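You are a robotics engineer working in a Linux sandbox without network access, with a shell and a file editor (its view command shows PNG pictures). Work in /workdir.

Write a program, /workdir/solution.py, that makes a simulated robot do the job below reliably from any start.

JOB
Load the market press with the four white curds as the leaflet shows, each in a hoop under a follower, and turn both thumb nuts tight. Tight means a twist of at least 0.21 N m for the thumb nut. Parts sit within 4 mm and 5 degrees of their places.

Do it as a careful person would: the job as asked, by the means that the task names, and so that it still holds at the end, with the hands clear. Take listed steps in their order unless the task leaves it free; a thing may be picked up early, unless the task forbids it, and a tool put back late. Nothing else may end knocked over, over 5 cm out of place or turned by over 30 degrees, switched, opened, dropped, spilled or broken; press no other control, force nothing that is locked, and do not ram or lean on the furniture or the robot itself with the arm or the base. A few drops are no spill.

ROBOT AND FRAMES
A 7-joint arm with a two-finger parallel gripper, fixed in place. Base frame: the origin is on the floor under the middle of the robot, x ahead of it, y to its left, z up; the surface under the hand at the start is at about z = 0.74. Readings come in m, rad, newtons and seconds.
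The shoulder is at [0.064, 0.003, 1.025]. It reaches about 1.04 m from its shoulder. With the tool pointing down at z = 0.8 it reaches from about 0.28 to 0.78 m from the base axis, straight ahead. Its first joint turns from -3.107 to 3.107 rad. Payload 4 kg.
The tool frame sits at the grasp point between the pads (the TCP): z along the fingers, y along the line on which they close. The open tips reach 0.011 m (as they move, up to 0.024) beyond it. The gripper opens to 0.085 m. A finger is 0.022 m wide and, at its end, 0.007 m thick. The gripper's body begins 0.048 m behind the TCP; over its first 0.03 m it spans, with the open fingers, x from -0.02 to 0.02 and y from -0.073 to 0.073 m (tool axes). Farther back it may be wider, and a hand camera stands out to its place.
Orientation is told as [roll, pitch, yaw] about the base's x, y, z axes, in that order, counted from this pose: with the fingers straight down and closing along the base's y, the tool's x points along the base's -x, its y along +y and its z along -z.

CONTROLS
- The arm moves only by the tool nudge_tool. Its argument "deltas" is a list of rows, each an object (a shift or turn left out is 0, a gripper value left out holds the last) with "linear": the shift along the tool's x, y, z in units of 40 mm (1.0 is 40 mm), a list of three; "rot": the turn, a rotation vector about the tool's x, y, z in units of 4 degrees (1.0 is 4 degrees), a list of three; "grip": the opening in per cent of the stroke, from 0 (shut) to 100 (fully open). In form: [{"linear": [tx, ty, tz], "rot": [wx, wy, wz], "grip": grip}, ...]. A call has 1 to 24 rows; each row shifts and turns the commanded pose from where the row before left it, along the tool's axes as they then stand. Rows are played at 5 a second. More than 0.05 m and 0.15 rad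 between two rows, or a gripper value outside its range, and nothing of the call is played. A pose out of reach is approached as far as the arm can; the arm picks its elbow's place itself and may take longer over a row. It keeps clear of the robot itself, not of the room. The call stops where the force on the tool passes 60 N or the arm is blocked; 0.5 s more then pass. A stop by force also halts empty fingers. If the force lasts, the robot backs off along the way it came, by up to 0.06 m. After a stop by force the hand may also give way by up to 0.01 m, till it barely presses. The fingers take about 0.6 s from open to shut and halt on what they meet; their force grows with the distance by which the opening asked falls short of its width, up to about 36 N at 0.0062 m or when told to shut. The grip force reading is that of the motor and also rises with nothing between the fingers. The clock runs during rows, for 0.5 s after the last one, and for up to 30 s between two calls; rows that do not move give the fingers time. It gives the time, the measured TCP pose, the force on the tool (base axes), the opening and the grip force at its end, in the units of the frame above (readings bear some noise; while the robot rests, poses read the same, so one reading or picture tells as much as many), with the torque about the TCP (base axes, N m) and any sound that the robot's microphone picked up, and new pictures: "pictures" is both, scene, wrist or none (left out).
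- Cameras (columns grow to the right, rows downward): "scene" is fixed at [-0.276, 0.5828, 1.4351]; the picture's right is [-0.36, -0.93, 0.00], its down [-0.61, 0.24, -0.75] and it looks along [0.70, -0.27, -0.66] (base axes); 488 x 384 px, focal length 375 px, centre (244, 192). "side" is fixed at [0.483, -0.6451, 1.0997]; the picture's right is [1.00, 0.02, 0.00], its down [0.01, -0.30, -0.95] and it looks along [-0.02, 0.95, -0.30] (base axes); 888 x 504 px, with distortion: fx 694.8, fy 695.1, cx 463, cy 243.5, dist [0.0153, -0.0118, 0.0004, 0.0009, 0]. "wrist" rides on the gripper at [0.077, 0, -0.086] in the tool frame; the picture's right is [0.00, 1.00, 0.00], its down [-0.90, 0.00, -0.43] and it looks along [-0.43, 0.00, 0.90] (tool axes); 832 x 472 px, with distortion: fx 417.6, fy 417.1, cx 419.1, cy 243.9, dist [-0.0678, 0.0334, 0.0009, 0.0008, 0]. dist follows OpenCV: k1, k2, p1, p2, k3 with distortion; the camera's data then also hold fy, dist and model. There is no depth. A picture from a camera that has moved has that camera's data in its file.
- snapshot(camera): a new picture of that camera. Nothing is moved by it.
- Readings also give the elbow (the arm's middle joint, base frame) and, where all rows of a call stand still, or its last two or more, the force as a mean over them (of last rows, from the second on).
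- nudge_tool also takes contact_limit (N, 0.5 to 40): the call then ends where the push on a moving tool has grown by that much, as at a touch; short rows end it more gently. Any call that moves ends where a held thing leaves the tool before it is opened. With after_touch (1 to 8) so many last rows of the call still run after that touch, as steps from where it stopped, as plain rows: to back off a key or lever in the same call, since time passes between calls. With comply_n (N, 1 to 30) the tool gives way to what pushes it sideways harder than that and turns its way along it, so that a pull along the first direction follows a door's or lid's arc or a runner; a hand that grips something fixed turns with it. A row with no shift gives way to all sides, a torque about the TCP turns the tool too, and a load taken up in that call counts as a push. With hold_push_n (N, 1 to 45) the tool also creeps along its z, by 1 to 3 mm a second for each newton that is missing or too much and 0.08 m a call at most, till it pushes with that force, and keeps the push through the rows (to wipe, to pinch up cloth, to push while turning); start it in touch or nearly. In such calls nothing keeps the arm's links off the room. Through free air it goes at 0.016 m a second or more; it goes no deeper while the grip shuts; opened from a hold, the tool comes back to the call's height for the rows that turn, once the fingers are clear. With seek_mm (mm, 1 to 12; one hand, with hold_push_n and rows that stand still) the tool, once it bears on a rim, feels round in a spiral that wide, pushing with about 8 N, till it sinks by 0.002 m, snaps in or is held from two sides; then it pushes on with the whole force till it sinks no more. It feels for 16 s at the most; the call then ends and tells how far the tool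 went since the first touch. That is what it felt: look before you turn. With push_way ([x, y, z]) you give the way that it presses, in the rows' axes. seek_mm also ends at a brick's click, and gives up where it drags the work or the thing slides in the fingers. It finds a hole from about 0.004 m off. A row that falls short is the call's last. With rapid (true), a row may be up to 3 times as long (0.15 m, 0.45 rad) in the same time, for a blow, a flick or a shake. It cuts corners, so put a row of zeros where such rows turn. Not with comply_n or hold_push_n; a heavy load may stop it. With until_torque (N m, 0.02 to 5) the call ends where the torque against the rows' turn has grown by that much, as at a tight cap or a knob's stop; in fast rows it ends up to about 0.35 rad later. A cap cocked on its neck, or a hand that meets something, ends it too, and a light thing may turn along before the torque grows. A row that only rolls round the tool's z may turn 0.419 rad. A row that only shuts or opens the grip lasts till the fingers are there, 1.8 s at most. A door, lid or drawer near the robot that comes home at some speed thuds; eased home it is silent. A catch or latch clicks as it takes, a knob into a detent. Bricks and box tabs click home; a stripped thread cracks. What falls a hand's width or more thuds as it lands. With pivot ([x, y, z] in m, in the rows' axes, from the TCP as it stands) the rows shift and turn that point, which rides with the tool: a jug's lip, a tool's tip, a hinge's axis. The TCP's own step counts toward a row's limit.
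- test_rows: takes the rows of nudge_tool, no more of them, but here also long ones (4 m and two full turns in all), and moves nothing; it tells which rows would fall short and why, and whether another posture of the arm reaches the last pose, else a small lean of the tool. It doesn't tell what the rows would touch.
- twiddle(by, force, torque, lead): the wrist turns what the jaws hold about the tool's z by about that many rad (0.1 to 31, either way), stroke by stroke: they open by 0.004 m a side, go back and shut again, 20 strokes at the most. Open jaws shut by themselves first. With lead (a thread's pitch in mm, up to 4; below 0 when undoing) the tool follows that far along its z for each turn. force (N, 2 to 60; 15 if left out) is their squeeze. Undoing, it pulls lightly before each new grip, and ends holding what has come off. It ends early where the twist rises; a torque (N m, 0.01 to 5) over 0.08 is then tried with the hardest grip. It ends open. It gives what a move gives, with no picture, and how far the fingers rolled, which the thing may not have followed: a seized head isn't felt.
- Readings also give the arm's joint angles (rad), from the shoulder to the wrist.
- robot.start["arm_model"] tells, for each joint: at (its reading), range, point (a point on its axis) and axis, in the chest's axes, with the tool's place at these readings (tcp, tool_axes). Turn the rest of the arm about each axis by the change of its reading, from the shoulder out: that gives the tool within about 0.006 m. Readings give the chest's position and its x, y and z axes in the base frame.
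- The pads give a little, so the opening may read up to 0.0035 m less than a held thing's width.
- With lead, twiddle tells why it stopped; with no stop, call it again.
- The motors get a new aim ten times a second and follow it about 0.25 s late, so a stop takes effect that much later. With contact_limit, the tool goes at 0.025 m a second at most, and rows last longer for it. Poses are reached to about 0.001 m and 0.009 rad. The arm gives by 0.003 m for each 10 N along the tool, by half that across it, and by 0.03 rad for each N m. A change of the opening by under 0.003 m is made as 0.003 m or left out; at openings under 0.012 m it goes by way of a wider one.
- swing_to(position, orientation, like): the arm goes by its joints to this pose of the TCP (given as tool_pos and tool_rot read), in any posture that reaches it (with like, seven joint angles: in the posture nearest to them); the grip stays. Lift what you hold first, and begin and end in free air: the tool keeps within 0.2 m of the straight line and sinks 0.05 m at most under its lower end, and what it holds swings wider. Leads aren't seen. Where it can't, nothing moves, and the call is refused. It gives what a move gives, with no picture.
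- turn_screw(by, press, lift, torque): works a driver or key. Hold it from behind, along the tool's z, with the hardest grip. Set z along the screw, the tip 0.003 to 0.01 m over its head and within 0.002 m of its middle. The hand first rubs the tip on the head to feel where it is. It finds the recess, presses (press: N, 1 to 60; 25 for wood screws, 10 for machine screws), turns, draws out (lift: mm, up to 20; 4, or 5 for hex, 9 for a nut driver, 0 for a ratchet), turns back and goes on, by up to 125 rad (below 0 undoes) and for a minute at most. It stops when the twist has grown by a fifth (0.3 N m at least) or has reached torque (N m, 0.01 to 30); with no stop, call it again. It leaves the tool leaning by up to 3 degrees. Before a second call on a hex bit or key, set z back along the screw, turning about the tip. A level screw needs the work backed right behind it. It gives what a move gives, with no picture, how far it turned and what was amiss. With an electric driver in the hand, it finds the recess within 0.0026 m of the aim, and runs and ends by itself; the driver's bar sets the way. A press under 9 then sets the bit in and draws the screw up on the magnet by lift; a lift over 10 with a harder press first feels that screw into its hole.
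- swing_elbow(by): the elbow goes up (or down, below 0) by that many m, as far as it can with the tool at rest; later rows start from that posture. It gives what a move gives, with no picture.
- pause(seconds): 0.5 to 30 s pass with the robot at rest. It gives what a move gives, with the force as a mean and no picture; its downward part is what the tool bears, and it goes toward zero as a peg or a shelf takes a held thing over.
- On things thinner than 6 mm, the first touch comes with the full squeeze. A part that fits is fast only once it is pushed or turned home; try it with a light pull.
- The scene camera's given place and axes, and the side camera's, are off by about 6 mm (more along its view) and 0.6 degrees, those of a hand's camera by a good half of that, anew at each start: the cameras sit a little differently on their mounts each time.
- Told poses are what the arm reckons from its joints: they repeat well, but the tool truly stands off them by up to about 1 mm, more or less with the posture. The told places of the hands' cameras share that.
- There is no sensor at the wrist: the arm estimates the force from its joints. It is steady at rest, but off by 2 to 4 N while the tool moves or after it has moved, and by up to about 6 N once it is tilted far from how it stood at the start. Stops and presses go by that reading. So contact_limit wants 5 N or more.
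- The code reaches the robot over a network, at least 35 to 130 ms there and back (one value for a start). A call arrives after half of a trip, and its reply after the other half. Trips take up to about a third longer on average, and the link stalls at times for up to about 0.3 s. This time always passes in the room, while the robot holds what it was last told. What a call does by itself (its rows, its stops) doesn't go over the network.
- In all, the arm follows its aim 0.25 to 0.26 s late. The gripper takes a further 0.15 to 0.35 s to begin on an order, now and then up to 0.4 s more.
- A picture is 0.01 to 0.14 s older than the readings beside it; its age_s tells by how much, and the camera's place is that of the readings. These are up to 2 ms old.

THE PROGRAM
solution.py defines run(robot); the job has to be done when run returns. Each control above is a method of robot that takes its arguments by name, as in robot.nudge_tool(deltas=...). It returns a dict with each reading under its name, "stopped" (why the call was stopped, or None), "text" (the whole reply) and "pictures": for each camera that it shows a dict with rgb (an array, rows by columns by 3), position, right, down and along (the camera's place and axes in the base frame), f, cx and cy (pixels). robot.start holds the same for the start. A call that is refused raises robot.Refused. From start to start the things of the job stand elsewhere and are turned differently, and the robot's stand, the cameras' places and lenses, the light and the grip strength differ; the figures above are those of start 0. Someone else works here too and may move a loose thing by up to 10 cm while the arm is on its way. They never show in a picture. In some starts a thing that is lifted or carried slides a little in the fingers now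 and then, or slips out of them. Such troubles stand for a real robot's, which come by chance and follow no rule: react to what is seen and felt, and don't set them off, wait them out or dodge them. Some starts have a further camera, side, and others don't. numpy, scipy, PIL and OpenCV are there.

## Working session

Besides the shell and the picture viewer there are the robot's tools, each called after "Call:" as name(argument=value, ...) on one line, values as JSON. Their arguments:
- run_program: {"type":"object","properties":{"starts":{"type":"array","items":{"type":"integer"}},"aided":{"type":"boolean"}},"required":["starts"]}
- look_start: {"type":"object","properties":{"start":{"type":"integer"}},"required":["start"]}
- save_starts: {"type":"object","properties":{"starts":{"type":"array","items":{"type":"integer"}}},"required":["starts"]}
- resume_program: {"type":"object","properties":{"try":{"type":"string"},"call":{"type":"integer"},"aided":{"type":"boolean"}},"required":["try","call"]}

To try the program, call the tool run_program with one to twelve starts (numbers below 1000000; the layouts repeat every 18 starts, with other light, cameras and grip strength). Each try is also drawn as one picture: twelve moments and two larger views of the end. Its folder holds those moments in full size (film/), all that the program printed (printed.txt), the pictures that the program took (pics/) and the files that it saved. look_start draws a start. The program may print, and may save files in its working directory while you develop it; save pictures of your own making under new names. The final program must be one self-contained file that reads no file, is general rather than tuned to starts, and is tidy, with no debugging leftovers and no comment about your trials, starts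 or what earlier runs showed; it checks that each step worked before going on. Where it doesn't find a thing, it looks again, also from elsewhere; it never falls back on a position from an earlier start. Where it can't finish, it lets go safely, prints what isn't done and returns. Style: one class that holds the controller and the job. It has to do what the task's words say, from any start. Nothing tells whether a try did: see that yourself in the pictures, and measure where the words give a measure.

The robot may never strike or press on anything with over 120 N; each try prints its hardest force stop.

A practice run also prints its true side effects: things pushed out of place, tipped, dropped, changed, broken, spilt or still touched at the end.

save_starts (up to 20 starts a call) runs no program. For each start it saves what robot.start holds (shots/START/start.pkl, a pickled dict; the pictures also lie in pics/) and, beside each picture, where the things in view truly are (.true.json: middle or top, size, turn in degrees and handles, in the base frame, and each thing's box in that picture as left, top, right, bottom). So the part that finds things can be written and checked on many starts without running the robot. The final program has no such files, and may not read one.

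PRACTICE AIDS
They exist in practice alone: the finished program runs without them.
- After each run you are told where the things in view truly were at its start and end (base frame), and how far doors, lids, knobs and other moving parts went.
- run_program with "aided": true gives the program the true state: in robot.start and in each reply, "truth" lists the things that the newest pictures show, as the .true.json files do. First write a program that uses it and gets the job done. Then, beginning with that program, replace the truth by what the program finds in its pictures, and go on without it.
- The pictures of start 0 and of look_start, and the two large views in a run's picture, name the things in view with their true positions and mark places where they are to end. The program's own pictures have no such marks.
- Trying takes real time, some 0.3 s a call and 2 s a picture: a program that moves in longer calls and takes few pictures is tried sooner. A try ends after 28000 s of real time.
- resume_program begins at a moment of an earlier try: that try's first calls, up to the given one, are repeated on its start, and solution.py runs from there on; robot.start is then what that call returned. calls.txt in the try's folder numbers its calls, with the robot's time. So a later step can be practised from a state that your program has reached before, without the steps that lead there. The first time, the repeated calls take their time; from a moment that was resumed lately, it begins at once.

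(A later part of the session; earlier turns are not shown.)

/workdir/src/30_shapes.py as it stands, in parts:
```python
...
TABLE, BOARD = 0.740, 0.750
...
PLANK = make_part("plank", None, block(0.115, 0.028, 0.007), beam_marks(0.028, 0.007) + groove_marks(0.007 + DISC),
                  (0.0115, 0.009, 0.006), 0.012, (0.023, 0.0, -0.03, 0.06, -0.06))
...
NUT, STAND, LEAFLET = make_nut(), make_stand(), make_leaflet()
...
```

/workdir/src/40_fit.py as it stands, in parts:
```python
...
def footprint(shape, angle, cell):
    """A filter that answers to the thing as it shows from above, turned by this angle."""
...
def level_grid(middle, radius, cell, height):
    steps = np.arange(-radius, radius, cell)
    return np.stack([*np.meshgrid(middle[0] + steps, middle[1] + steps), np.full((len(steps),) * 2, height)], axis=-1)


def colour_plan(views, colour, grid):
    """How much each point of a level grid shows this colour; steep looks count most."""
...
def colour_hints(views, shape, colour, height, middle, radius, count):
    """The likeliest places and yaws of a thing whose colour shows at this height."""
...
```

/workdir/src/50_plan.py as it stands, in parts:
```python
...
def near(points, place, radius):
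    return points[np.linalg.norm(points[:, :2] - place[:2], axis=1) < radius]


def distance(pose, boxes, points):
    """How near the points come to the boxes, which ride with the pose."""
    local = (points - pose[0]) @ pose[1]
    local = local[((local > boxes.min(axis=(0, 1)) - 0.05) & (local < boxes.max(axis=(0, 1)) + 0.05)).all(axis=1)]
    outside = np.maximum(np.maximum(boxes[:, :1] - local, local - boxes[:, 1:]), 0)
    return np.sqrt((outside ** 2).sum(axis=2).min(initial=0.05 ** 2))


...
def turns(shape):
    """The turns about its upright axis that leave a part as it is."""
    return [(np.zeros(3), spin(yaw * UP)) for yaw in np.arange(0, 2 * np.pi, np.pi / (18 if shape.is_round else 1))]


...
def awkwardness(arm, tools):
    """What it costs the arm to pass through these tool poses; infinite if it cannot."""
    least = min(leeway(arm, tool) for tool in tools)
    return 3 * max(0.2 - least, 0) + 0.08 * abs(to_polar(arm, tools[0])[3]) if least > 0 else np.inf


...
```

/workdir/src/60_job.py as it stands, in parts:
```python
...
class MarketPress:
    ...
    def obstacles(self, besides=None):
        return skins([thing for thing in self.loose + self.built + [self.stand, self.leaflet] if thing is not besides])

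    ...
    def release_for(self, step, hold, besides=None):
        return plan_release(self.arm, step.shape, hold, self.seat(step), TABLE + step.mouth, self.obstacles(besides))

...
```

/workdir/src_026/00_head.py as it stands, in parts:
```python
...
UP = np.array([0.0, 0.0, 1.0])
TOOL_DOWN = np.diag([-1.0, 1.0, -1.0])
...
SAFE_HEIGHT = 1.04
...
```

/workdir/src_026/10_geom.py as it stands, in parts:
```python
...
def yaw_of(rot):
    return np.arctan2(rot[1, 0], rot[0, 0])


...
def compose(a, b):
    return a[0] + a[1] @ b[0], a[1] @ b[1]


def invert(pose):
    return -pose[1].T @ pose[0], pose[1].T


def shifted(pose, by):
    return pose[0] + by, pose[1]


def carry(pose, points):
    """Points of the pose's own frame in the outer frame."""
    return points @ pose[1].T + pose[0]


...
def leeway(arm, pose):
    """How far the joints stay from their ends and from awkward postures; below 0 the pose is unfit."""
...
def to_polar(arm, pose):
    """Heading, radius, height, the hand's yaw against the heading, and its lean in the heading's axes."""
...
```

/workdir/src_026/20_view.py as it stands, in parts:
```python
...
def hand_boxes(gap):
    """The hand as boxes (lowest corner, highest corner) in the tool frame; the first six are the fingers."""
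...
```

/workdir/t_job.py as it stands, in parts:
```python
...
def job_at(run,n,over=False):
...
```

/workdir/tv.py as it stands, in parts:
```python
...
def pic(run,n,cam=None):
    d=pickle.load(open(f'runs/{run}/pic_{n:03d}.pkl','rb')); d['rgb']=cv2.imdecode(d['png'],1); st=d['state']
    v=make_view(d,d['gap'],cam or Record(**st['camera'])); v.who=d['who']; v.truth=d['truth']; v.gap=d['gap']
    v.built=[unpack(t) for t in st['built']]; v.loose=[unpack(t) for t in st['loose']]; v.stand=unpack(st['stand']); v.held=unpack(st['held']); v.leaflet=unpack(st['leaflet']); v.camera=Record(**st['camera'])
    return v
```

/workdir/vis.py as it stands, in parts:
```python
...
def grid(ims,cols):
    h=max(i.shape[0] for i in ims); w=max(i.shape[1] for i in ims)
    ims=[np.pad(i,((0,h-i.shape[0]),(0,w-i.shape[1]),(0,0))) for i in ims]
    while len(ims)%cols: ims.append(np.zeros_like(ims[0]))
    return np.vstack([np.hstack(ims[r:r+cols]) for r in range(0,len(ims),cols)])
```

```bash
cd /workdir; cat src/40_fit.py; cat t_job.py; cat tv.py
```

```text
# ---------------------------------------------------------------- finding things

def silhouette(view, corner_points, count):
    """Evenly spaced points on the outline of a convex piece, where they show, and the outline's normals there."""
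    local = (corner_points - view.pose[0]) @ view.pose[1]
    flat = local[:, :2] / np.maximum(local[:, 2:], 0.01)
    order = cv2.convexHull(flat.astype(np.float32), returnPoints=False)[:, 0]
    order = np.r_[order, order[0]]
    sides = np.diff(flat[order], axis=0)
    run = np.r_[0, np.cumsum(np.linalg.norm(sides, axis=1))]
    spots = np.linspace(0, run[-1], count + 1)[:-1]
    side = np.searchsorted(run, spots, side="right") - 1
    share = ((spots - run[side]) / (run[side + 1] - run[side]))[:, None]
    points, shown = (ends[order[side]] * (1 - share) + ends[order[side + 1]] * share for ends in (corner_points, flat))
    return Record(points=points, shown=shown, normals=unit(sides[side][:, ::-1] * (1, -1)))


def contour(view, shape, pose):
    """Points on the thing's outline and inner edges, their pixels, and the edges' normals in the picture."""
    rims = [silhouette(view, carry(pose, piece), 60 if shape.is_round else 110) for piece in shape.pieces]
    points, normals = [], []
    for rim in rims:
        outside = np.ones(len(rim.points), bool)
        for other in rims:
            if other is not rim:
                outside &= ((rim.shown[:, None] - other.shown) * other.normals).sum(axis=2).max(axis=1) > 0
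        points.append(rim.points[outside])
        normals.append(rim.normals[outside])
    outline_count = sum(map(len, points))
    inner, darker, face = carry(pose, shape.marks[:, 0]), *(shape.marks[:, k] @ pose[1].T for k in (1, 2))
    eye = unit(view.pose[0] - inner)
    seen = ((eye * face).sum(axis=1) > 0.08) & (eye @ pose[1][:, 2] * np.sign(shape.marks[:, 0, 2]) > 0.1)
    inner, darker = inner[seen], darker[seen]
    here = project(view, inner)
    along = project(view, inner + 1e-4 * np.cross(darker, pose[1][:, 2])) - here
    across = unit(along[:, ::-1] * (1, -1))
    down = project(view, inner + 1e-4 * (darker - pose[1][:, 2] * (shape.marks[seen, 2, 2:] ** 2 < 0.5)
                                         * np.sign(shape.marks[seen, 0, 2:]))) - here
    points.append(inner)
    normals.append(across * np.sign((across * down).sum(axis=1))[:, None])
    points, normals = np.concatenate(points), np.concatenate(normals)
    marked = np.arange(len(points)) >= outline_count
    in_shade = (points[:, 2] < pose[0][2] + 0.008) & (shape is CURD)
    return Record(points=points, pixels=project(view, points), normals=normals, marked=marked,
                  coloured=~marked & ~in_shade)


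def edge_profiles(view, shape, lines, reach):
    """Across each contour point: how strong an edge is at each pixel offset, by contrast and by colour."""
    offsets = np.arange(-reach - 2, reach + 3)
    pixels = lines.pixels[:, None] + lines.normals[:, None] * offsets[:, None]
    image = np.sqrt(sample(view.smooth, pixels) + 10)
    drop = (image[:, 1:-3] - image[:, 3:-1]) / np.sqrt(view.table[1] / 160)
    shaded = lines.marked[:, None] & (shape.name != "curd") & (shape is not NUT_RIM)
    contrast = np.where(shaded, np.maximum(drop.mean(axis=2), 0), np.sqrt((drop ** 2).mean(axis=2)))
    tint = likeness(view, shape.colour, pixels) if shape.colour else np.zeros(pixels.shape[:2])
    step = np.maximum(tint[:, :-4] - tint[:, 4:], 0) * lines.coloured[:, None]
    free = (sample(view.free, pixels) > 0.99) & (sample(view.cover, pixels) < lines.points[:, 2:] + 0.003)
    free = free[:, :-4] & free[:, 4:]
    return contrast * free, step * free, free[:, reach]


def edge_offsets(view, shape, lines, reach):
    """For each contour point, how far off the best edge lies (pixels) and how much it counts."""
    contrast, step, free = edge_profiles(view, shape, lines, reach)
    offsets = np.arange(-reach, reach + 1)
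    strength = contrast / (contrast + 1.0)
    if reach > 3 and shape.colour:
        strength = np.where(lines.coloured[:, None], 0.3 * strength + step, 0.7 * strength)
    best = np.argmax(strength * np.exp(-0.5 * (offsets / (1.0 * reach)) ** 2), axis=1)
    rows = np.arange(len(best))
    for _ in range(2):
        best = np.clip(best, 1, 2 * reach - 1)
        best = best + np.argmax([strength[rows, best + k] for k in (-1, 0, 1)], axis=0) - 1
    inside = (best > 0) & (best < 2 * reach)
    best = np.clip(best, 1, 2 * reach - 1)
    before, peak, after = ((contrast if reach <= 3 else strength)[rows, best + k] for k in (-1, 0, 1))
    fraction = np.clip(0.5 * (after - before) / np.maximum(2 * peak - before - after, 1e-6), -0.5, 0.5)
    return offsets[best] + fraction, strength[rows, best] ** 2 * inside * free


def fit(views, shape, start, slack, reaches, axes=np.eye(3)):
    """The pose near start whose contour lies on the pictures' edges.

    slack tells how far the pose may be off: three shifts along the axes and three turns about them.
    Each round looks as many pixels to both sides as its entry in reaches.
    """
    pose, scaled = start, np.kron(np.eye(2), axes) / slack
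    stiffness = scaled @ scaled.T
    for reach in reaches:
        slopes, misses, weights = [], [], []
        for view in views:
            lines = contour(view, shape, pose)
            miss, weight = edge_offsets(view, shape, lines, reach)
            moved = project(view, lines.points[:, None] + 1e-4 * np.eye(3)) - lines.pixels[:, None]
            slope = np.einsum("nij,nj->ni", moved, lines.normals) / 1e-4
            slopes.append(np.c_[slope, np.cross(lines.points - pose[0], slope)])
            misses.append(miss)
            weights.append(weight)
        slope, miss, weight = map(np.concatenate, (slopes, misses, weights))
        back = np.r_[start[0] - pose[0], spin_of(start[1] @ pose[1].T)]
        change, width = np.zeros(6), max(0.6, 0.3 * reach - 0.3)
        for scale in (2.5, 1.5, 1.0, 1.0):
            trust = weight / (1 + ((miss - slope @ change) / (scale * width)) ** 2) ** 2 / (2 * width) ** 2
            change = np.linalg.solve((slope.T * trust) @ slope + stiffness, (slope.T * trust) @ miss + stiffness @ back)
        pose = pose[0] + change[:3], spin(change[3:]) @ pose[1]
    return pose


def support(views, shape, pose):
    """The share of the thing's visible contour that the pictures bear out, from 0 to 1."""
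    good, count = 0.0, 0
    for view in views:
        lines = contour(view, shape, pose)
        contrast, step, free = edge_profiles(view, shape, lines, 3)
        near = contrast[:, 2:5].max(axis=1)
        sharp = np.clip(near / 0.7, 0, 1) * (near >= 0.9 * contrast.max(axis=1))
        if shape.colour:
            sharp = np.where(lines.coloured, 0.5 * sharp + 0.5 * np.clip(1.6 * step[:, 2:5].max(axis=1), 0, 1), sharp)
        good, count = good + sharp[free].sum(), count + free.sum()
    return good / max(count, 40)


def track(view, shape, grip, jolted=True):
    """The pose in the hand of a part that was last seen at grip, and its support.

    One view tells little of a small part's distance. So such a part is taken to have stayed or to have
    slid straight up or down, unless it may have been jolted and another pose is clearly better.
    """
    last, across = compose(view.tool, grip), view.tool[1][:, 1]
    ahead = unit(np.cross(across, UP))
    axes, wide = np.c_[ahead, across, np.cross(ahead, across)], (30, 20, 12, 8, 5, 3, 3)
    tries = [(0.0, 0.0, 0.0, (5, 3, 3))]
    tries += [(0.04, down, 0.0, (8, 5, 3, 3)) for down in (0.003, 0.006, 0.009, 0.012, -0.003, -0.006)]
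    tries += [(0.15, down, pitch, wide) for down in (0.0, 0.006) for pitch in (-0.25, 0, 0.25) if jolted]
    best = None
    for handicap, down, pitch, reaches in tries:
        if best and best.merit > 0.9 - handicap:
            break
        sure = shape.is_round and handicap < 0.1
        slack = (0.00005 if sure else 0.01, 0.001, 0.01, 0.02, 0.02 if sure else 0.3, 0.02)
        pose = fit([view], shape, (last[0] - down * UP, spin(pitch * across) @ last[1]), slack, reaches, axes)
        score = support([view], shape, pose)
        merit = score - handicap * (1 if shape.is_round else 0.3)
        if best is None or merit > best.merit:
            best = Record(merit=merit, score=score, grip=compose(invert(view.tool), pose))
    return best.grip, best.score


def fit_stand(views, guess):
    """The stand's pose near the guess, and its support. Fits begin farther and farther off until one is good."""
    level, best = (np.r_[guess[0][:2], TABLE], spin(yaw_of(guess[1]) * UP)), None
    for turn, across, along in itertools.product((0, -0.06, 0.06), (0, -0.007, 0.007),
                                                 (0, -0.006, 0.006, -0.012, 0.012, -0.018, 0.018)):
        start = compose(level, (np.array([along, across, 0]), spin(turn * UP)))
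        pose = fit(views, STAND, start, (0.01, 0.01, 0.0005, 0.0005, 0.0005, 0.1), (10, 8, 5, 3, 3))
        score = support(views, STAND, pose)
        if best is None or score > best[1]:
            best = pose, score
        if score > 0.7:
            break
    return best


def head_angle(view, pose):
    """The yaw of a corner of the twelve-sided head of a thumb nut near this pose."""
    pose = fit([view], NUT, pose, (0.003, 0.003, 0.0003, 0.003, 0.003, 0.01), (12, 8, 5, 3, 3))
    lines = contour(view, NUT_RIM, pose)
    miss, weight = edge_offsets(view, NUT_RIM, lines, 3)
    yaw = np.arctan2(*(lines.points - pose[0]).T[1::-1])
    waves = np.stack([np.ones_like(yaw), np.cos(yaw), np.sin(yaw), np.cos(12 * yaw), np.sin(12 * yaw)], axis=1)
    share = np.linalg.lstsq(waves * weight[:, None], miss * weight, rcond=None)[0]
    return np.arctan2(share[4], share[3]) / 12


def visible_share(view, shape, pose):
    pixels = project(view, carry(pose, shape.skin[::3]))
    return sample(view.free, pixels[None]).mean()


def footprint(shape, angle, cell):
    """A filter that answers to the thing as it shows from above, turned by this angle."""
    size = int((shape.half[0] + 0.03) / cell)
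    u, v = np.meshgrid(*[np.arange(-size, size + 1) * cell] * 2)
    x, y = u * np.cos(angle) + v * np.sin(angle), v * np.cos(angle) - u * np.sin(angle)
    radius = np.hypot(x, y) / shape.half[0]
    beyond = np.maximum(np.abs(x) - shape.half[0], np.abs(y) - shape.half[1])
    if shape.is_round:
        inner = np.abs(radius - 0.92) < 0.09 if shape is HOOP else np.abs(radius - 0.6) < 0.25
        outer = np.abs(radius - 1.4) < 0.15
    elif shape is LEAFLET:
        inner = (np.abs(x) < 0.205) & (np.abs(y - 0.012) < 0.008)
        outer = (np.abs(x) < 0.205) & (np.abs(y + 0.012) < 0.008) | (np.abs(np.abs(x) - 0.228) < 0.012) & (np.abs(y) < 0.012)
    else:
        inner, outer = np.abs(beyond + 0.009) < 0.006, np.abs(beyond - 0.011) < 0.006
    return (inner / inner.sum() - outer / outer.sum()).astype(np.float32)


def level_grid(middle, radius, cell, height):
    steps = np.arange(-radius, radius, cell)
    return np.stack([*np.meshgrid(middle[0] + steps, middle[1] + steps), np.full((len(steps),) * 2, height)], axis=-1)


def colour_plan(views, colour, grid):
    """How much each point of a level grid shows this colour; steep looks count most."""
    total, weight = np.zeros(grid.shape[:2], np.float32), np.zeros(grid.shape[:2], np.float32)
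    for view in views:
        pixels = project(view, grid)
        steep = sample(view.free, pixels) * unit(view.pose[0] - grid)[..., 2].astype(np.float32) ** 8
        total += steep * likeness(view, colour, pixels)
        weight += steep
    return total / (weight + 0.003)


def colour_hints(views, shape, colour, height, middle, radius, count):
    """The likeliest places and yaws of a thing whose colour shows at this height."""
    cell = 0.002 if shape.is_round else 0.003 if shape is BAR else 0.005
    grid = level_grid(middle, radius + shape.half[0] + 0.02, cell, height)
    plan = colour_plan(views, colour, grid)
    angles = [0.0] if shape.is_round else np.arange(0, 2 * np.pi if shape is LEAFLET else np.pi, np.pi / 36)
    answers = np.array([cv2.filter2D(plan, -1, footprint(shape, angle, cell)) for angle in angles])
    best, found = answers.max(axis=0), []
    best[np.linalg.norm(grid[..., :2] - middle[:2], axis=-1) > radius] = 0
    while len(found) < count and best.max() > 0.35:
        row, column = np.unravel_index(np.argmax(best), best.shape)
        found.append((grid[row, column], angles[np.argmax(answers[:, row, column])]))
        cv2.circle(best, (int(column), int(row)), int(max(0.025, shape.half[1]) / cell), 0, -1)
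    return found


def white_thing(views, shape):
    """The stand or the leaflet, found roughly by its white lower edge."""
    hints = colour_hints(views, shape, "white", TABLE + 0.007, np.array([0.45, 0.1]), 0.6, 1)
    if not hints:
        raise RuntimeError(f"the {shape.name} was not found")
    place, yaw = hints[0]
    return Record(shape=shape, pose=(np.r_[place[:2], TABLE], spin(yaw * UP)))


def plank_hints(views, middle, radius):
    """Places and yaws of pairs of dark holes in light wood that are as far apart as the rods."""
    grid = level_grid(middle, radius + ROD + 0.02, 0.002, BOARD + 0.012)
    collar, found = cv2.circle(np.zeros((11, 11), np.uint8), (5, 5), 5, 1), []
    for view in views:
        light = np.log(sample(view.smooth[..., 0], project(view, grid)) + 4)
        around = cv2.erode(light, collar)
        depth = (around - light) * (around > np.log(0.6 * view.table[0]))
        holes = grid[(depth > 0.4) & (depth == cv2.dilate(depth, np.ones((9, 9), np.uint8)))]
        for a, b in itertools.combinations(holes, 2):
            place, misfit = (a + b) / 2, abs(np.linalg.norm(a - b) - 2 * ROD)
            between = sample(view.smooth[..., 0], project(view, np.linspace(a, b, 21)[None, 2:-2]))
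            if misfit < 0.02 and np.linalg.norm((place - middle)[:2]) < radius and between.min() > 0.45 * view.table[0]:
                found.append((misfit, place, np.arctan2(b[1] - a[1], b[0] - a[0])))
    return [hint[1:] for hint in sorted(found, key=lambda hint: hint[0])[:12]]


def resting_poses(shape, place, yaw):
    """Ways in which a thing may rest near this place: flat ones, and ones on an edge or on its side."""
    def rest(floor, lean, turn=np.eye(3)):
        rot = spin(lean) @ spin(yaw * UP) @ turn
        return np.r_[place[:2], floor - carry((0, rot), shape.skin)[:, 2].min()], rot

    flat = [rest(floor, 0 * UP, spin([turn, 0, 0])) for turn in [0] + [np.pi] * (shape is NUT) for floor in (BOARD, TABLE)]
    if not shape.is_round:
        across = spin(yaw * UP)[:, 1]
        odd = [rest(TABLE, side * 0.3 * np.cross(across, UP)) for side in (-1, 1)]
        odd += [rest(TABLE, side * 0.1 * across) for side in (-1, 1)]
        return flat, odd + [rest(BOARD - 0.005, 0 * UP, spin([np.pi / 2, 0, 0]))] * (shape is BAR)
    odd = [rest(TABLE, 0.4 * axis) for axis in ring(1, 0, 6)]
    odd += [rest(TABLE, lean * axis) for lean in (0.85, 2.7) for axis in ring(1, 0, 8)] * (shape is NUT)
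    return flat, odd + [rest(BOARD - 0.005, np.pi / 2 * axis) for axis in ring(1, 0, 12)[:12 if shape is NUT else 6]]


def best_views(views, shape, pose, count=3):
    """The views that show the thing whole, from near and from above."""
    def worth(view):
        way = view.pose[0] - pose[0]
        return visible_share(view, shape, pose) ** 2 * way[2] ** 2 / np.linalg.norm(way) ** 3

    return [view for view in sorted(views, key=worth, reverse=True)[:count] if visible_share(view, shape, pose) > 0.4]


def refine(views, shape, pose, reaches=(5, 3, 3), flat=False):
    """The thing fitted near this pose. One that stands flat has less freedom, and so needs less support."""
    slack = (0.01, 0.01, 0.0004, 0.003, 0.003, 0.2) if flat else (0.01, 0.01, 0.005, 0.3, 0.3, 0.2)
    pose = fit(views, shape, pose, slack, reaches)
    lowest = carry(pose, shape.skin)[:, 2].min()
    afloat = max(abs(lowest - (TABLE + BOARD) / 2) - 0.008, 0)
    score = support(views, shape, pose) + 0.04 * flat - min(10 * afloat, 0.1)
    return Record(shape=shape, pose=pose, score=score, tried=[])


def identify(views, shape, place, yaw, guess=None):
    """The thing near this place, in the pose that the views bear out best."""
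    (level, odd), wide = resting_poses(shape, place, yaw), (10, 7, 5, 3)
    views = best_views(views, shape, level[0])
    if not views:
        return Record(shape=shape, pose=level[0], score=0.0, tried=[])
    flat = [refine(views, shape, start, (14,) + wide + (3,), flat=True) for start in level]
    tries = [refine(views, shape, guess or level[0], wide)]
    if max(thing.score for thing in flat + tries) < 0.9:
        tries += [refine(views, shape, start, wide) for start in level[1:] + odd]
    tries = [refine(views, shape, thing.pose) for thing in sorted(tries, key=lambda thing: -thing.score)[:3]]
    return max(flat + tries, key=lambda thing: thing.score)


def overlap(a, b):
    """Whether two findings claim the same room."""
    inside = np.abs(carry(compose(invert(a.pose), b.pose), 0.6 * b.shape.skin)) < 0.8 * a.shape.half
    return np.linalg.norm(a.pose[0] - b.pose[0]) < 0.022 or inside.all(axis=1).mean() > 0.15


def scan(views, middle, radius):
    """All loose parts within radius of middle."""
    found = []
    for shape, height, count in ((PLANK, None, 2), (BAR, 0.768, 1), (HOOP, 0.8, 4), (CURD, 0.782, 4),
                                 (FOLLOWER, 0.776, 4), (NUT, 0.763, 2)):
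        if shape is PLANK:
            hints = plank_hints(views, middle, radius)
        else:
            hints = colour_hints(views, shape, shape.colour, height, middle, radius, count + 3)
        for place, yaw in hints:
            if not any(np.linalg.norm((thing.pose[0] - place)[:2]) < 0.018 and thing.score > 0.8 for thing in found):
                found.append(identify(views, shape, place, yaw))
    things = []
    for thing in sorted(found, key=lambda thing: -thing.score):
        if thing.score > 0.55 and not any(overlap(other, thing) for other in things):
            things.append(thing)
    return things
"""offline job built from a saved picture's state"""
from tv import *
exec(''.join(l.replace('  #F','') for l in open('src/60_job.py') if not l.rstrip().endswith('#D') or 'self.say("stray"' in l or 'self.say("aside"' in l))
def job_at(run,n,over=False):
    v=pic(run,n); j=MarketPress.__new__(MarketPress); s=int(run.split('start')[1])%18
    j.arm=measure_arm(pickle.load(open(f'shots/{s}/start.pkl','rb'))); j.steps=leaflet_steps(); j.catches=0
    j.built,j.loose,j.stand,j.leaflet,j.held,j.camera,j.aim,j.gap=v.built,v.loose,v.stand,v.leaflet,v.held,v.camera,v.tool,v.gap
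    for t in j.loose: t.tried=[]
    j.say=lambda *a: print(*a); j.change=lambda a,b:'%s %s'%(np.round((a[0]-b[0])*1000,1),np.round(np.degrees(spin_of(a[1]@b[1].T)),1))
    if over: j.overview=[pic(run,k,v.camera) for k in range(8)]
    return j
import glob,pickle,os,sys,time
exec(''.join(open(f).read() for f in sorted(glob.glob('src/[0-5]*.py'))))
from vis import grid
np.set_printoptions(suppress=True,linewidth=200,precision=2)
c_,s_=np.cos(0.44509),np.sin(0.44509)
MOUNT=(np.array([0.0768,0,-0.0862]),np.array([[0,-c_,-s_],[1,0,0],[0,-s_,c_]]))
def views_of(run,cal=8):
    V=[]
    for f in sorted(glob.glob(f'runs/{run}/pic_*.pkl')):
        V.append(pickle.load(open(f,'rb')))
    cam=Record(mount=MOUNT,correction=(np.zeros(3),np.eye(3)),table=None,margin=41); D=V; V=[make_view(d,d['gap'],cam) for d in D[:cal]]
    cf=f'runs/{run}/cal.pkl'
    if not os.path.exists(cf): pickle.dump(camera_correction(V[:cal]),open(cf,'wb'))
    fix=pickle.load(open(cf,'rb')); tab=table_colour(V[:cal])
    cam=Record(mount=MOUNT,correction=fix,table=tab,margin=7); V=[make_view(d,d['gap'],cam) for d in D]
    for v,d in zip(V,D): v.tag=d['tag']
    return V
def mapimg(v):
    im=v.rgb[:,:,::-1]*0.25
    for k,c in dict(white=(255,255,255),red=(0,0,255),green=(0,255,0),brass=(0,255,255),board=(120,60,0)).items(): im=im+likeness(v,k,np.dstack(np.meshgrid(np.arange(832),np.arange(472))))[...,None]*np.array(c)*0.75
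    im[v.free==0]=(90,0,90)
    return np.clip(im,0,255).astype(np.uint8)

def draw(v,items,scale=1,crop=None):
    im=cv2.resize(v.rgb[:,:,::-1],None,fx=scale,fy=scale,interpolation=cv2.INTER_CUBIC)
    for shape,pose in items:
        c=contour(v,shape,pose)
        for u,k in zip(c.pixels,c.marked):
            cv2.circle(im,tuple(np.round(((u+0.5)*scale-0.5)*16).astype(int).tolist()),12,(255,0,255) if k else (0,255,0),-1,cv2.LINE_AA,4)
    if crop is not None:
        u=(project(v,items[0][1][0])*scale).astype(int); im=np.pad(im,((crop,crop),(crop,crop),(0,0))); u=np.clip(u,0,[832*scale,472*scale]).astype(int); im=im[u[1]:u[1]+2*crop,u[0]:u[0]+2*crop]
    return np.ascontiguousarray(im)

SHAPES = {s.name: s for s in (PLANK, BAR, HOOP, CURD, FOLLOWER, NUT, STAND, LEAFLET)}
def unpack(d): return None if d is None else Record(**{**d, 'shape': SHAPES[d['shape']]})
def pic(run,n,cam=None):
    d=pickle.load(open(f'runs/{run}/pic_{n:03d}.pkl','rb')); d['rgb']=cv2.imdecode(d['png'],1); st=d['state']
    v=make_view(d,d['gap'],cam or Record(**st['camera'])); v.who=d['who']; v.truth=d['truth']; v.gap=d['gap']
    v.built=[unpack(t) for t in st['built']]; v.loose=[unpack(t) for t in st['loose']]; v.stand=unpack(st['stand']); v.held=unpack(st['held']); v.leaflet=unpack(st['leaflet']); v.camera=Record(**st['camera'])
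    return v
```

```bash
cd /workdir; grep -v TRUE runs/027_start72/log.txt | cut -c1-220 | head -60; cat e_27.py
```

```text
[5 10s] pic 0
[8 13s] pic 1
[11 17s] pic 2
[14 21s] pic 3
[17 26s] pic 4
[20 30s] pic 5
[23 34s] pic 6
[26 39s] pic 7
[26 39s] stand [-2.5  1.1  0.2] [0. 0. 2.] 0.84
[26 39s] seen plank [684  37 757] t0 0.96; plank [746 -24 757] t0 0.91; bar [113 395 760] t0 0.90; hoop [215 501 778] t1 0.90; follower [289 438 765] t0 0.87; curd [521  55 769] t0 0.86; hoop [348 583 774] t17 0.86; hoop
[26 39s] ==== step 0 real 98
[30 70s] pic 8
[33 74s] pic 9
[33 74s] seen plank [684  37 757] t0 1.02; plank [746 -25 757] t0 0.90
[33 74s] grasp plank 4.46 0.0087 0.07100000000000001 [-0.061  0.671  0.773  0.847 -0.    -0.   ] [0.023 0.    0.016] [0. 0. 0.]
[35 84s] grip 0.071 0.0713 0.2
[37 86s] pic 10
[37 86s] close [ 0.  -0.1 -0.2] [ 0. -0. -0.] 0.93 1.0
[41 91s] pic 11
[41 91s] between [-0.3 -0.3 -0.2] [-0.4  0.3  0.1] 0.98
[42 92s] grip 0.044 0.056 38.6
[44 93s] pic 12
[44 93s] shut [-0.4  0.3  1. ] [-0.2 -0.5  0. ] 0.99
[47 96s] pic 13
[47 96s] in hand [ 0. -0. -0.] [ 0. -0.  0.] 0.94 [22.554  0.325 16.573] 0.056 38.9
[47 96s] aside [0.56  0.35  0.747] [ 0.645  0.601  0.764 -1.168 -0.006 -0.007] 1.9090959104164224e-06
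[51 107s] grip 0.068 0.0684 0.0
[52 109s] MISHAP the plank had to be set down for a new hold
[57 119s] pic 14
[60 123s] pic 15
[60 123s] seen plank [562 350 747] t0 0.87; curd [645 217 766] t22 0.84
[60 123s] grasp plank 4.09 0.0313 0.08 [ 0.643  0.603  0.763 -1.167  0.    -0.   ] [0.023 0.    0.016] [0. 0. 0.]
[62 132s] grip 0.08 0.0803 0.0
[64 133s] pic 16
[64 133s] close [-0.4 -0.2 -0.1] [ 0.  -0.   0.1] 0.92 0.97
[68 138s] pic 17
[68 138s] between [-0.4 -0.  -0.4] [ 0.4  0.3 -0.1] 0.94
[69 140s] grip 0.044 0.056 38.6
[71 140s] pic 18
[71 140s] shut [-0.4  0.4  1.1] [ 0.3 -0.5  0.4] 0.96
[74 143s] pic 19
[74 143s] in hand [-0.1  0.   0.2] [-0.  -0.2 -0. ] 0.91 [22.516  0.439 16.83 ] 0.056 38.8
[74 143s] aside [0.54  0.36  0.747] [ 0.681  0.598  0.764 -1.46  -0.013  0.004] 0.0
[77 151s] grip 0.068 0.0684 0.0
[78 153s] MISHAP the plank had to be set down for a new hold
[83 164s] pic 20
[86 167s] pic 21
[86 167s] seen plank [541 361 747] t0 0.89
[86 167s] grasp plank 4.12 0.0316 0.08 [ 0.682  0.598  0.763 -1.464  0.    -0.   ] [0.023 0.    0.016] [0. 0. 0.]
[88 177s] grip 0.08 0.0803 0.0
[90 178s] pic 22
[90 178s] close [-0.6 -0.4  0. ] [0. 0. 0.] 0.88 0.98
[94 184s] pic 23
[94 184s] between [-0.2  0.1 -0.2] [ 0.5  0.3 -0.1] 0.93
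[95 186s] grip 0.044 0.056 39.2
[97 187s] pic 24
[97 187s] shut [0.1 0.3 0. ] [ 0.2 -0.6  0.1] 0.95
[100 190s] pic 25
[100 190s] in hand [ 0.  0. -0.] [-0.  0. -0.] 0.95 [23.095  0.343 15.559] 0.056 38.9
[100 190s] aside [0.52  0.38  0.747] [ 0.652  0.593  0.763  1.444  0.01  -0.005] 1.7075472925031877e-06
import re
START=int(re.findall(r'\d+',os.getcwd())[-1])
SPILLS={72:{15:['rim'],16:['rim','flip']},73:{1:['rim'],3:['rim'],5:['rim']},74:{15:['drop'],16:['drop']},75:{2:['rim'],4:['rim'],6:['rim']},76:{15:['rim','flip'],16:['drop']}}.get(START,{})
def tell(job,tag):
    try:
        job.robot.snapshot(camera='scene'); T=job.robot.truth
        if isinstance(T,dict): T=T.get('things',T)
        s=next(t for t in T if t['name']=='press stand'); R=spin(np.radians(s['yaw'])*UP); out=[]
        if R[:,0]@job.stand.pose[1][:,0]<0: R=R@spin(np.pi*UP)
        for t in sorted(T,key=lambda t:(round(t['centre'][2],2),(np.subtract(t['centre'],s['centre'])@R)[0])):
            p=np.subtract(t['centre'],s['centre'])@R
            if t is not s and np.abs(p[:2]).max()<0.11: out.append('%s %.1f,%.1f,%d/%s'%(t['name'].split()[-1][:4],p[0]*1000,p[1]*1000,round(t['centre'][2]*1000),t.get('tilt')))
        job.say('TRUE',tag,s['centre'],s['yaw'],' | '.join(out))
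    except Exception: job.say('TRUE failed',traceback.format_exc().splitlines()[-1],str(job.robot.truth)[:300])
def spill(job,step,how,thing=None):
    global holds
    keep=holds; pitch={'rim':45,'flip':135,'drop':0}[how]
    holds=lambda shape:[h for h in keep(shape) if abs(np.degrees(tilt_of(h[1][1]@TOOL_DOWN))-pitch)<1]
    if how=='flip':
        hs=[(np.array([0,0,-0.009])-rot[:,2]*(fingertip(0.03)-0.008),rot) for rot in (TOOL_DOWN@spin([0,np.radians(a),0]) for a in (120,-120))]
        holds=lambda shape:[(0.0,h,h) for h in hs]
    try:
        if thing:
            job.loose,others=[thing],[t for t in job.loose if t is not thing]
            found=job.find(step); job.loose+=[t for t in others if not any(overlap(o,t) for o in job.loose)]
        else: found=job.find(step)
        job.pick(step,*found)
    finally: holds=keep
    shape,points,hold=step.shape,job.obstacles(),invert(job.held.grip)
    if how=='drop': hold=(hold[0],hold[1]@spin([0,0.03,0]))
    hold=tipped(shape,hold,np.radians({'rim':90,'flip':165,'drop':50}[how]))
    best=None
    wide=Record(**{**vars(shape),'half':shape.half+0.03})
    for seat in free_spots(job.overview,wide,points,np.array([0.5,0.1,0.75]))+free_spots(job.overview,shape,points,np.array([0.5,0.1,0.75])):
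        r=plan_release(job.arm,shape,hold,seat,None,points)
        if r and (best is None or r.cost<best.cost): best,place=r,seat
        if best and best.cost<0.5: break
    job.travel(shifted(best.tool,0.05*UP))
    if how!='drop': job.feel(best.tool)
    job.let_go(); job.taken=False
    thing=Record(shape=shape,pose=place,score=1.0,tried=[]); job.loose.append(thing)
    job.say('SPILLED',shape.name,how,place[0])
    job.get_clear(); job.update(job.look_at(place[0]),place[0],0.15)
    return min((t for t in job.loose if t.shape is shape),key=lambda t:np.linalg.norm(t.pose[0]-place[0]))
def breakaway(job,nut):
    job.centre_on(nut)
    def stair(n):
        out=[]
        for i in range(n):
            job.roll(np.radians(1.5)); out.append(job.reply['ft_torque'][2])
        return np.array(out)
    base=stair(12); job.pinch_nut(36); a=head_angle(job.look(),nut.pose); g=job.gap,job.reply['grasp_force']
    t=stair(26); b=head_angle(job.look(),nut.pose)
    job.say('BREAK base %.2f'%base.mean(),'plateau %.2f'%(t[6:].mean()-base.mean()),'thirds',[round(float(x.mean()-base.mean()),2) for x in (t[:6],t[6:16],t[16:])],'turned %.1f'%(np.degrees(a-b)%30),g,job.gap,job.reply['grasp_force'],t)
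    job.grip(NUT_OPEN); job.rise()
def EXPERIMENT(job):
    global FIRM
    FIRM=20.0
    job.insist(3,job.survey)
    for k,step in enumerate(job.steps):
        job.mark(); thing=None
        for how in SPILLS.get(k,[]):
            try: thing=spill(job,step,how,thing)
            except Exception:
                job.say('SPILL FAILED',traceback.format_exc()); job.insist(3,job.withdraw); job.taken=False; break
        job.insist(10,job.build,step)
    job.mark(); tell(job,'built')
    say=job.say
    def spy(*a):
        say(*a)
        if a[0]=='turned': tell(job,'step')
    job.say=spy
    down=job.run_down
    def run_down(nut): down(nut); tell(job,'down')
    job.run_down=run_down
    job.tighten(); job.mark(); tell(job,'tight')
    job.robot.pause(seconds=20); job.note(job.robot.pause(seconds=20)); tell(job,'wait40')
    for nut in job.built[-2:][::-1]: breakaway(job,nut); tell(job,'break')
    if not SPILLS: job.robot.pause(seconds=20); job.note(job.robot.pause(seconds=20)); tell(job,'wait40')
    job.get_clear()
```

```bash
cd /workdir; cat > t_72.py <<'E'
from t_job import *
import tv
j=job_at('027_start72',13,over=True)
print(j.stand.pose[0],np.degrees(yaw_of(j.stand.pose[1])), to_polar(j.arm,(j.stand.pose[0],TOOL_DOWN))[:2])
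print(j.leaflet.pose[0],np.degrees(yaw_of(j.leaflet.pose[1])))
T=pic('027_start72',7).truth
if T:
    for t in (T.get('things',T) if isinstance(T,dict) else T): print(t['name'],t['centre'],t.get('yaw'))
for t in j.loose: print(t.shape.name,t.pose[0]*1000)
step=j.steps[0]
hold=invert(j.held.grip)
print(j.release_for(step,hold))
seat=j.seat(step); pts=near(j.obstacles(),seat[0],0.35); boxes=hand_boxes(0.068)
for turn in turns(PLANK):
    tool=compose(compose(seat,turn),hold)
    print(awkwardness(j.arm,[tool,shifted(tool,0.25*UP)]),to_polar(j.arm,tool),leeway(j.arm,tool),leeway(j.arm,shifted(tool,0.25*UP)))
    way = [shifted(tool, rise * UP) for rise in np.arange(0, SAFE_HEIGHT - tool[0][2], 0.02)]
    print([min(distance(pose, part, pts) for pose in way) for part in (boxes[:6], boxes[6:])])
E
python3 t_72.py; grep -v TRUE runs/027_start54/log.txt | cut -c1-220 | sed -n 9,30p
```

```text
[0.43 0.25 0.74] 142.01930060810545 [0.58 0.45]
[0.52 0.26 0.74] 140.0
press stand [0.432, 0.246, 0.85] 142.0
drain plank [0.684, 0.037, 0.76] 45.0
cheese hoop [0.245, 0.637, 0.777] -50.0
white curd [0.546, -0.007, 0.769] -132.0
wooden follower [0.37, 0.47, 0.765] 17.0
cheese hoop [0.169, 0.567, 0.777] -47.0
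white curd [0.52, 0.055, 0.769] 143.0
wooden follower [0.289, 0.439, 0.765] -47.0
drain plank [0.745, -0.024, 0.76] 45.0
cheese hoop [0.347, 0.583, 0.774] 95.0
white curd [0.628, 0.097, 0.769] -101.0
wooden follower [0.242, 0.369, 0.765] -133.0
cheese hoop [0.214, 0.501, 0.777] -121.0
white curd [0.645, 0.217, 0.765] -20.0
wooden follower [0.166, 0.444, 0.765] -47.0
pressing bar [0.113, 0.395, 0.76] -47.0
plank [684.17  37.15 756.99]
bar [113.47 395.29 760.04]
hoop [214.59 501.3  778.16]
follower [288.99 438.47 764.93]
curd [520.82  54.86 769.03]
hoop [347.54 583.05 773.99]
hoop [169.14 567.64 777.06]
hoop [245.37 636.86 777.01]
follower [242.11 368.57 765.01]
curd [645.07 217.2  764.66]
curd [546.32  -7.22 769.08]
follower [370.38 470.18 765.05]
follower [166.12 444.43 764.94]
curd [629.04  97.76 769.13]
None
0.1036178187027078 [ 0.63  0.44  0.77 -1.3  -0.01 -0.01] 0.45904845840911335 0.6891965210893112
[np.float64(0.0), np.float64(0.0)]
0.15544150904908235 [0.54 0.45 0.77 1.94 0.01 0.01] 0.3990038291719853 0.40264738020773594
[np.float64(0.0), np.float64(0.0)]
[26 40s] stand [-1.9  1.4  0.6] [ 0. -0.  2.] 0.85
[26 40s] seen thumb nut [109 484 760] t0 1.01; thumb nut [106 544 760] t0 1.00; bar [113 396 760] t0 0.98; curd [521  55 769] t0 0.96; hoop [214 502 777] t0 0.96; curd [547  -7 769] t0 0.96; hoop [348 583 775] t17 0.95; 
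[26 40s] ==== step 0 real 74
[30 64s] pic 8
[33 68s] pic 9
[33 68s] seen plank [684  37 757] t0 0.93; plank [746 -24 757] t0 0.90
[33 68s] grasp plank 0.62 0.0087 0.07100000000000001 [-0.06   0.671  0.773  0.846  0.    -0.   ] [0.023 0.    0.016] [0. 0. 0.]
[35 74s] grip 0.071 0.0714 0.0
[37 75s] pic 10
[37 75s] close [ 0.3 -0.6  0.2] [-0.  0.  0.] 0.92 1.0
[41 80s] pic 11
[41 80s] between [-0.1 -0.5  0.1] [-0.3  0.1 -0. ] 0.98
[42 82s] grip 0.044 0.0562 20.5
[44 83s] pic 12
[44 83s] shut [-0.6  0.4  0.6] [-0.1 -0.5  0. ] 1.0
[47 86s] pic 13
[47 86s] in hand [-0.  0.  0.] [-0.  -0.1 -0. ] 0.95 [22.369  0.446 16.122] 0.0562 20.7
[47 86s] release 0.2 0.0164 0.0007 [ 0.632  0.441  0.773 -1.296 -0.009 -0.005]
[50 92s] pic 14
[53 96s] pic 15
[53 96s] in hand [ 0.  -0.  -0.1] [0.  0.1 0. ] 0.98 [22.397  0.437 16.002] 0.0562 21.3
[53 96s] stand [ 0.1  0.5 -0.7] [-0.   0.  -0.6] 0.9
```

```bash
cd /workdir; cat > t_lf.py <<'E'
from t_job import *
import tv,sys
out=[]
for run in sys.argv[1:]:
    j=job_at(run,13,over=True)
    g=level_grid(np.array([0.45,0.1]),0.83,0.005,TABLE+0.007)
    p=colour_plan(j.overview,'white',g)
    im=cv2.cvtColor((p*255).astype(np.uint8),cv2.COLOR_GRAY2BGR)
    im=cv2.resize(im,None,fx=2,fy=2)
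    for t,c in ((j.stand,(0,255,0)),(j.leaflet,(0,0,255))):
        for q in carry(t.pose,t.shape.skin): cv2.circle(im,tuple(((q[:2]-g[0,0,:2])/0.0025).astype(int).tolist()),0,c,-1)
    out.append(im)
    angles=np.arange(0,2*np.pi,np.pi/36)
    a=np.array([cv2.filter2D(p,-1,footprint(LEAFLET,an,0.005)) for an in angles]); print(run,a.max())
    print(colour_hints(j.overview,LEAFLET,'white',TABLE+0.007,np.array([0.45,0.1]),0.6,3))
cv2.imwrite('v/a.png',np.hstack(out))
cv2.imwrite('v/b.png',grid([cv2.resize(v.rgb[:,:,::-1],None,fx=0.5,fy=0.5) for v in job_at(sys.argv[1],13,over=True).overview],3))
E
python3 t_lf.py 027_start72 027_start54
```

```text
027_start72 0.65736324
[(array([0.52, 0.26, 0.75]), np.float64(2.443460952792061)), (array([0.34, 0.24, 0.75]), np.float64(5.585053606381854)), (array([0.65, 0.4 , 0.75]), np.float64(5.235987755982989))]
027_start54 0.9711191
[(array([0.65, 0.41, 0.75]), np.float64(5.235987755982989)), (array([0.51, 0.27, 0.75]), np.float64(2.443460952792061)), (array([0.35, 0.24, 0.75]), np.float64(5.585053606381854))]
```

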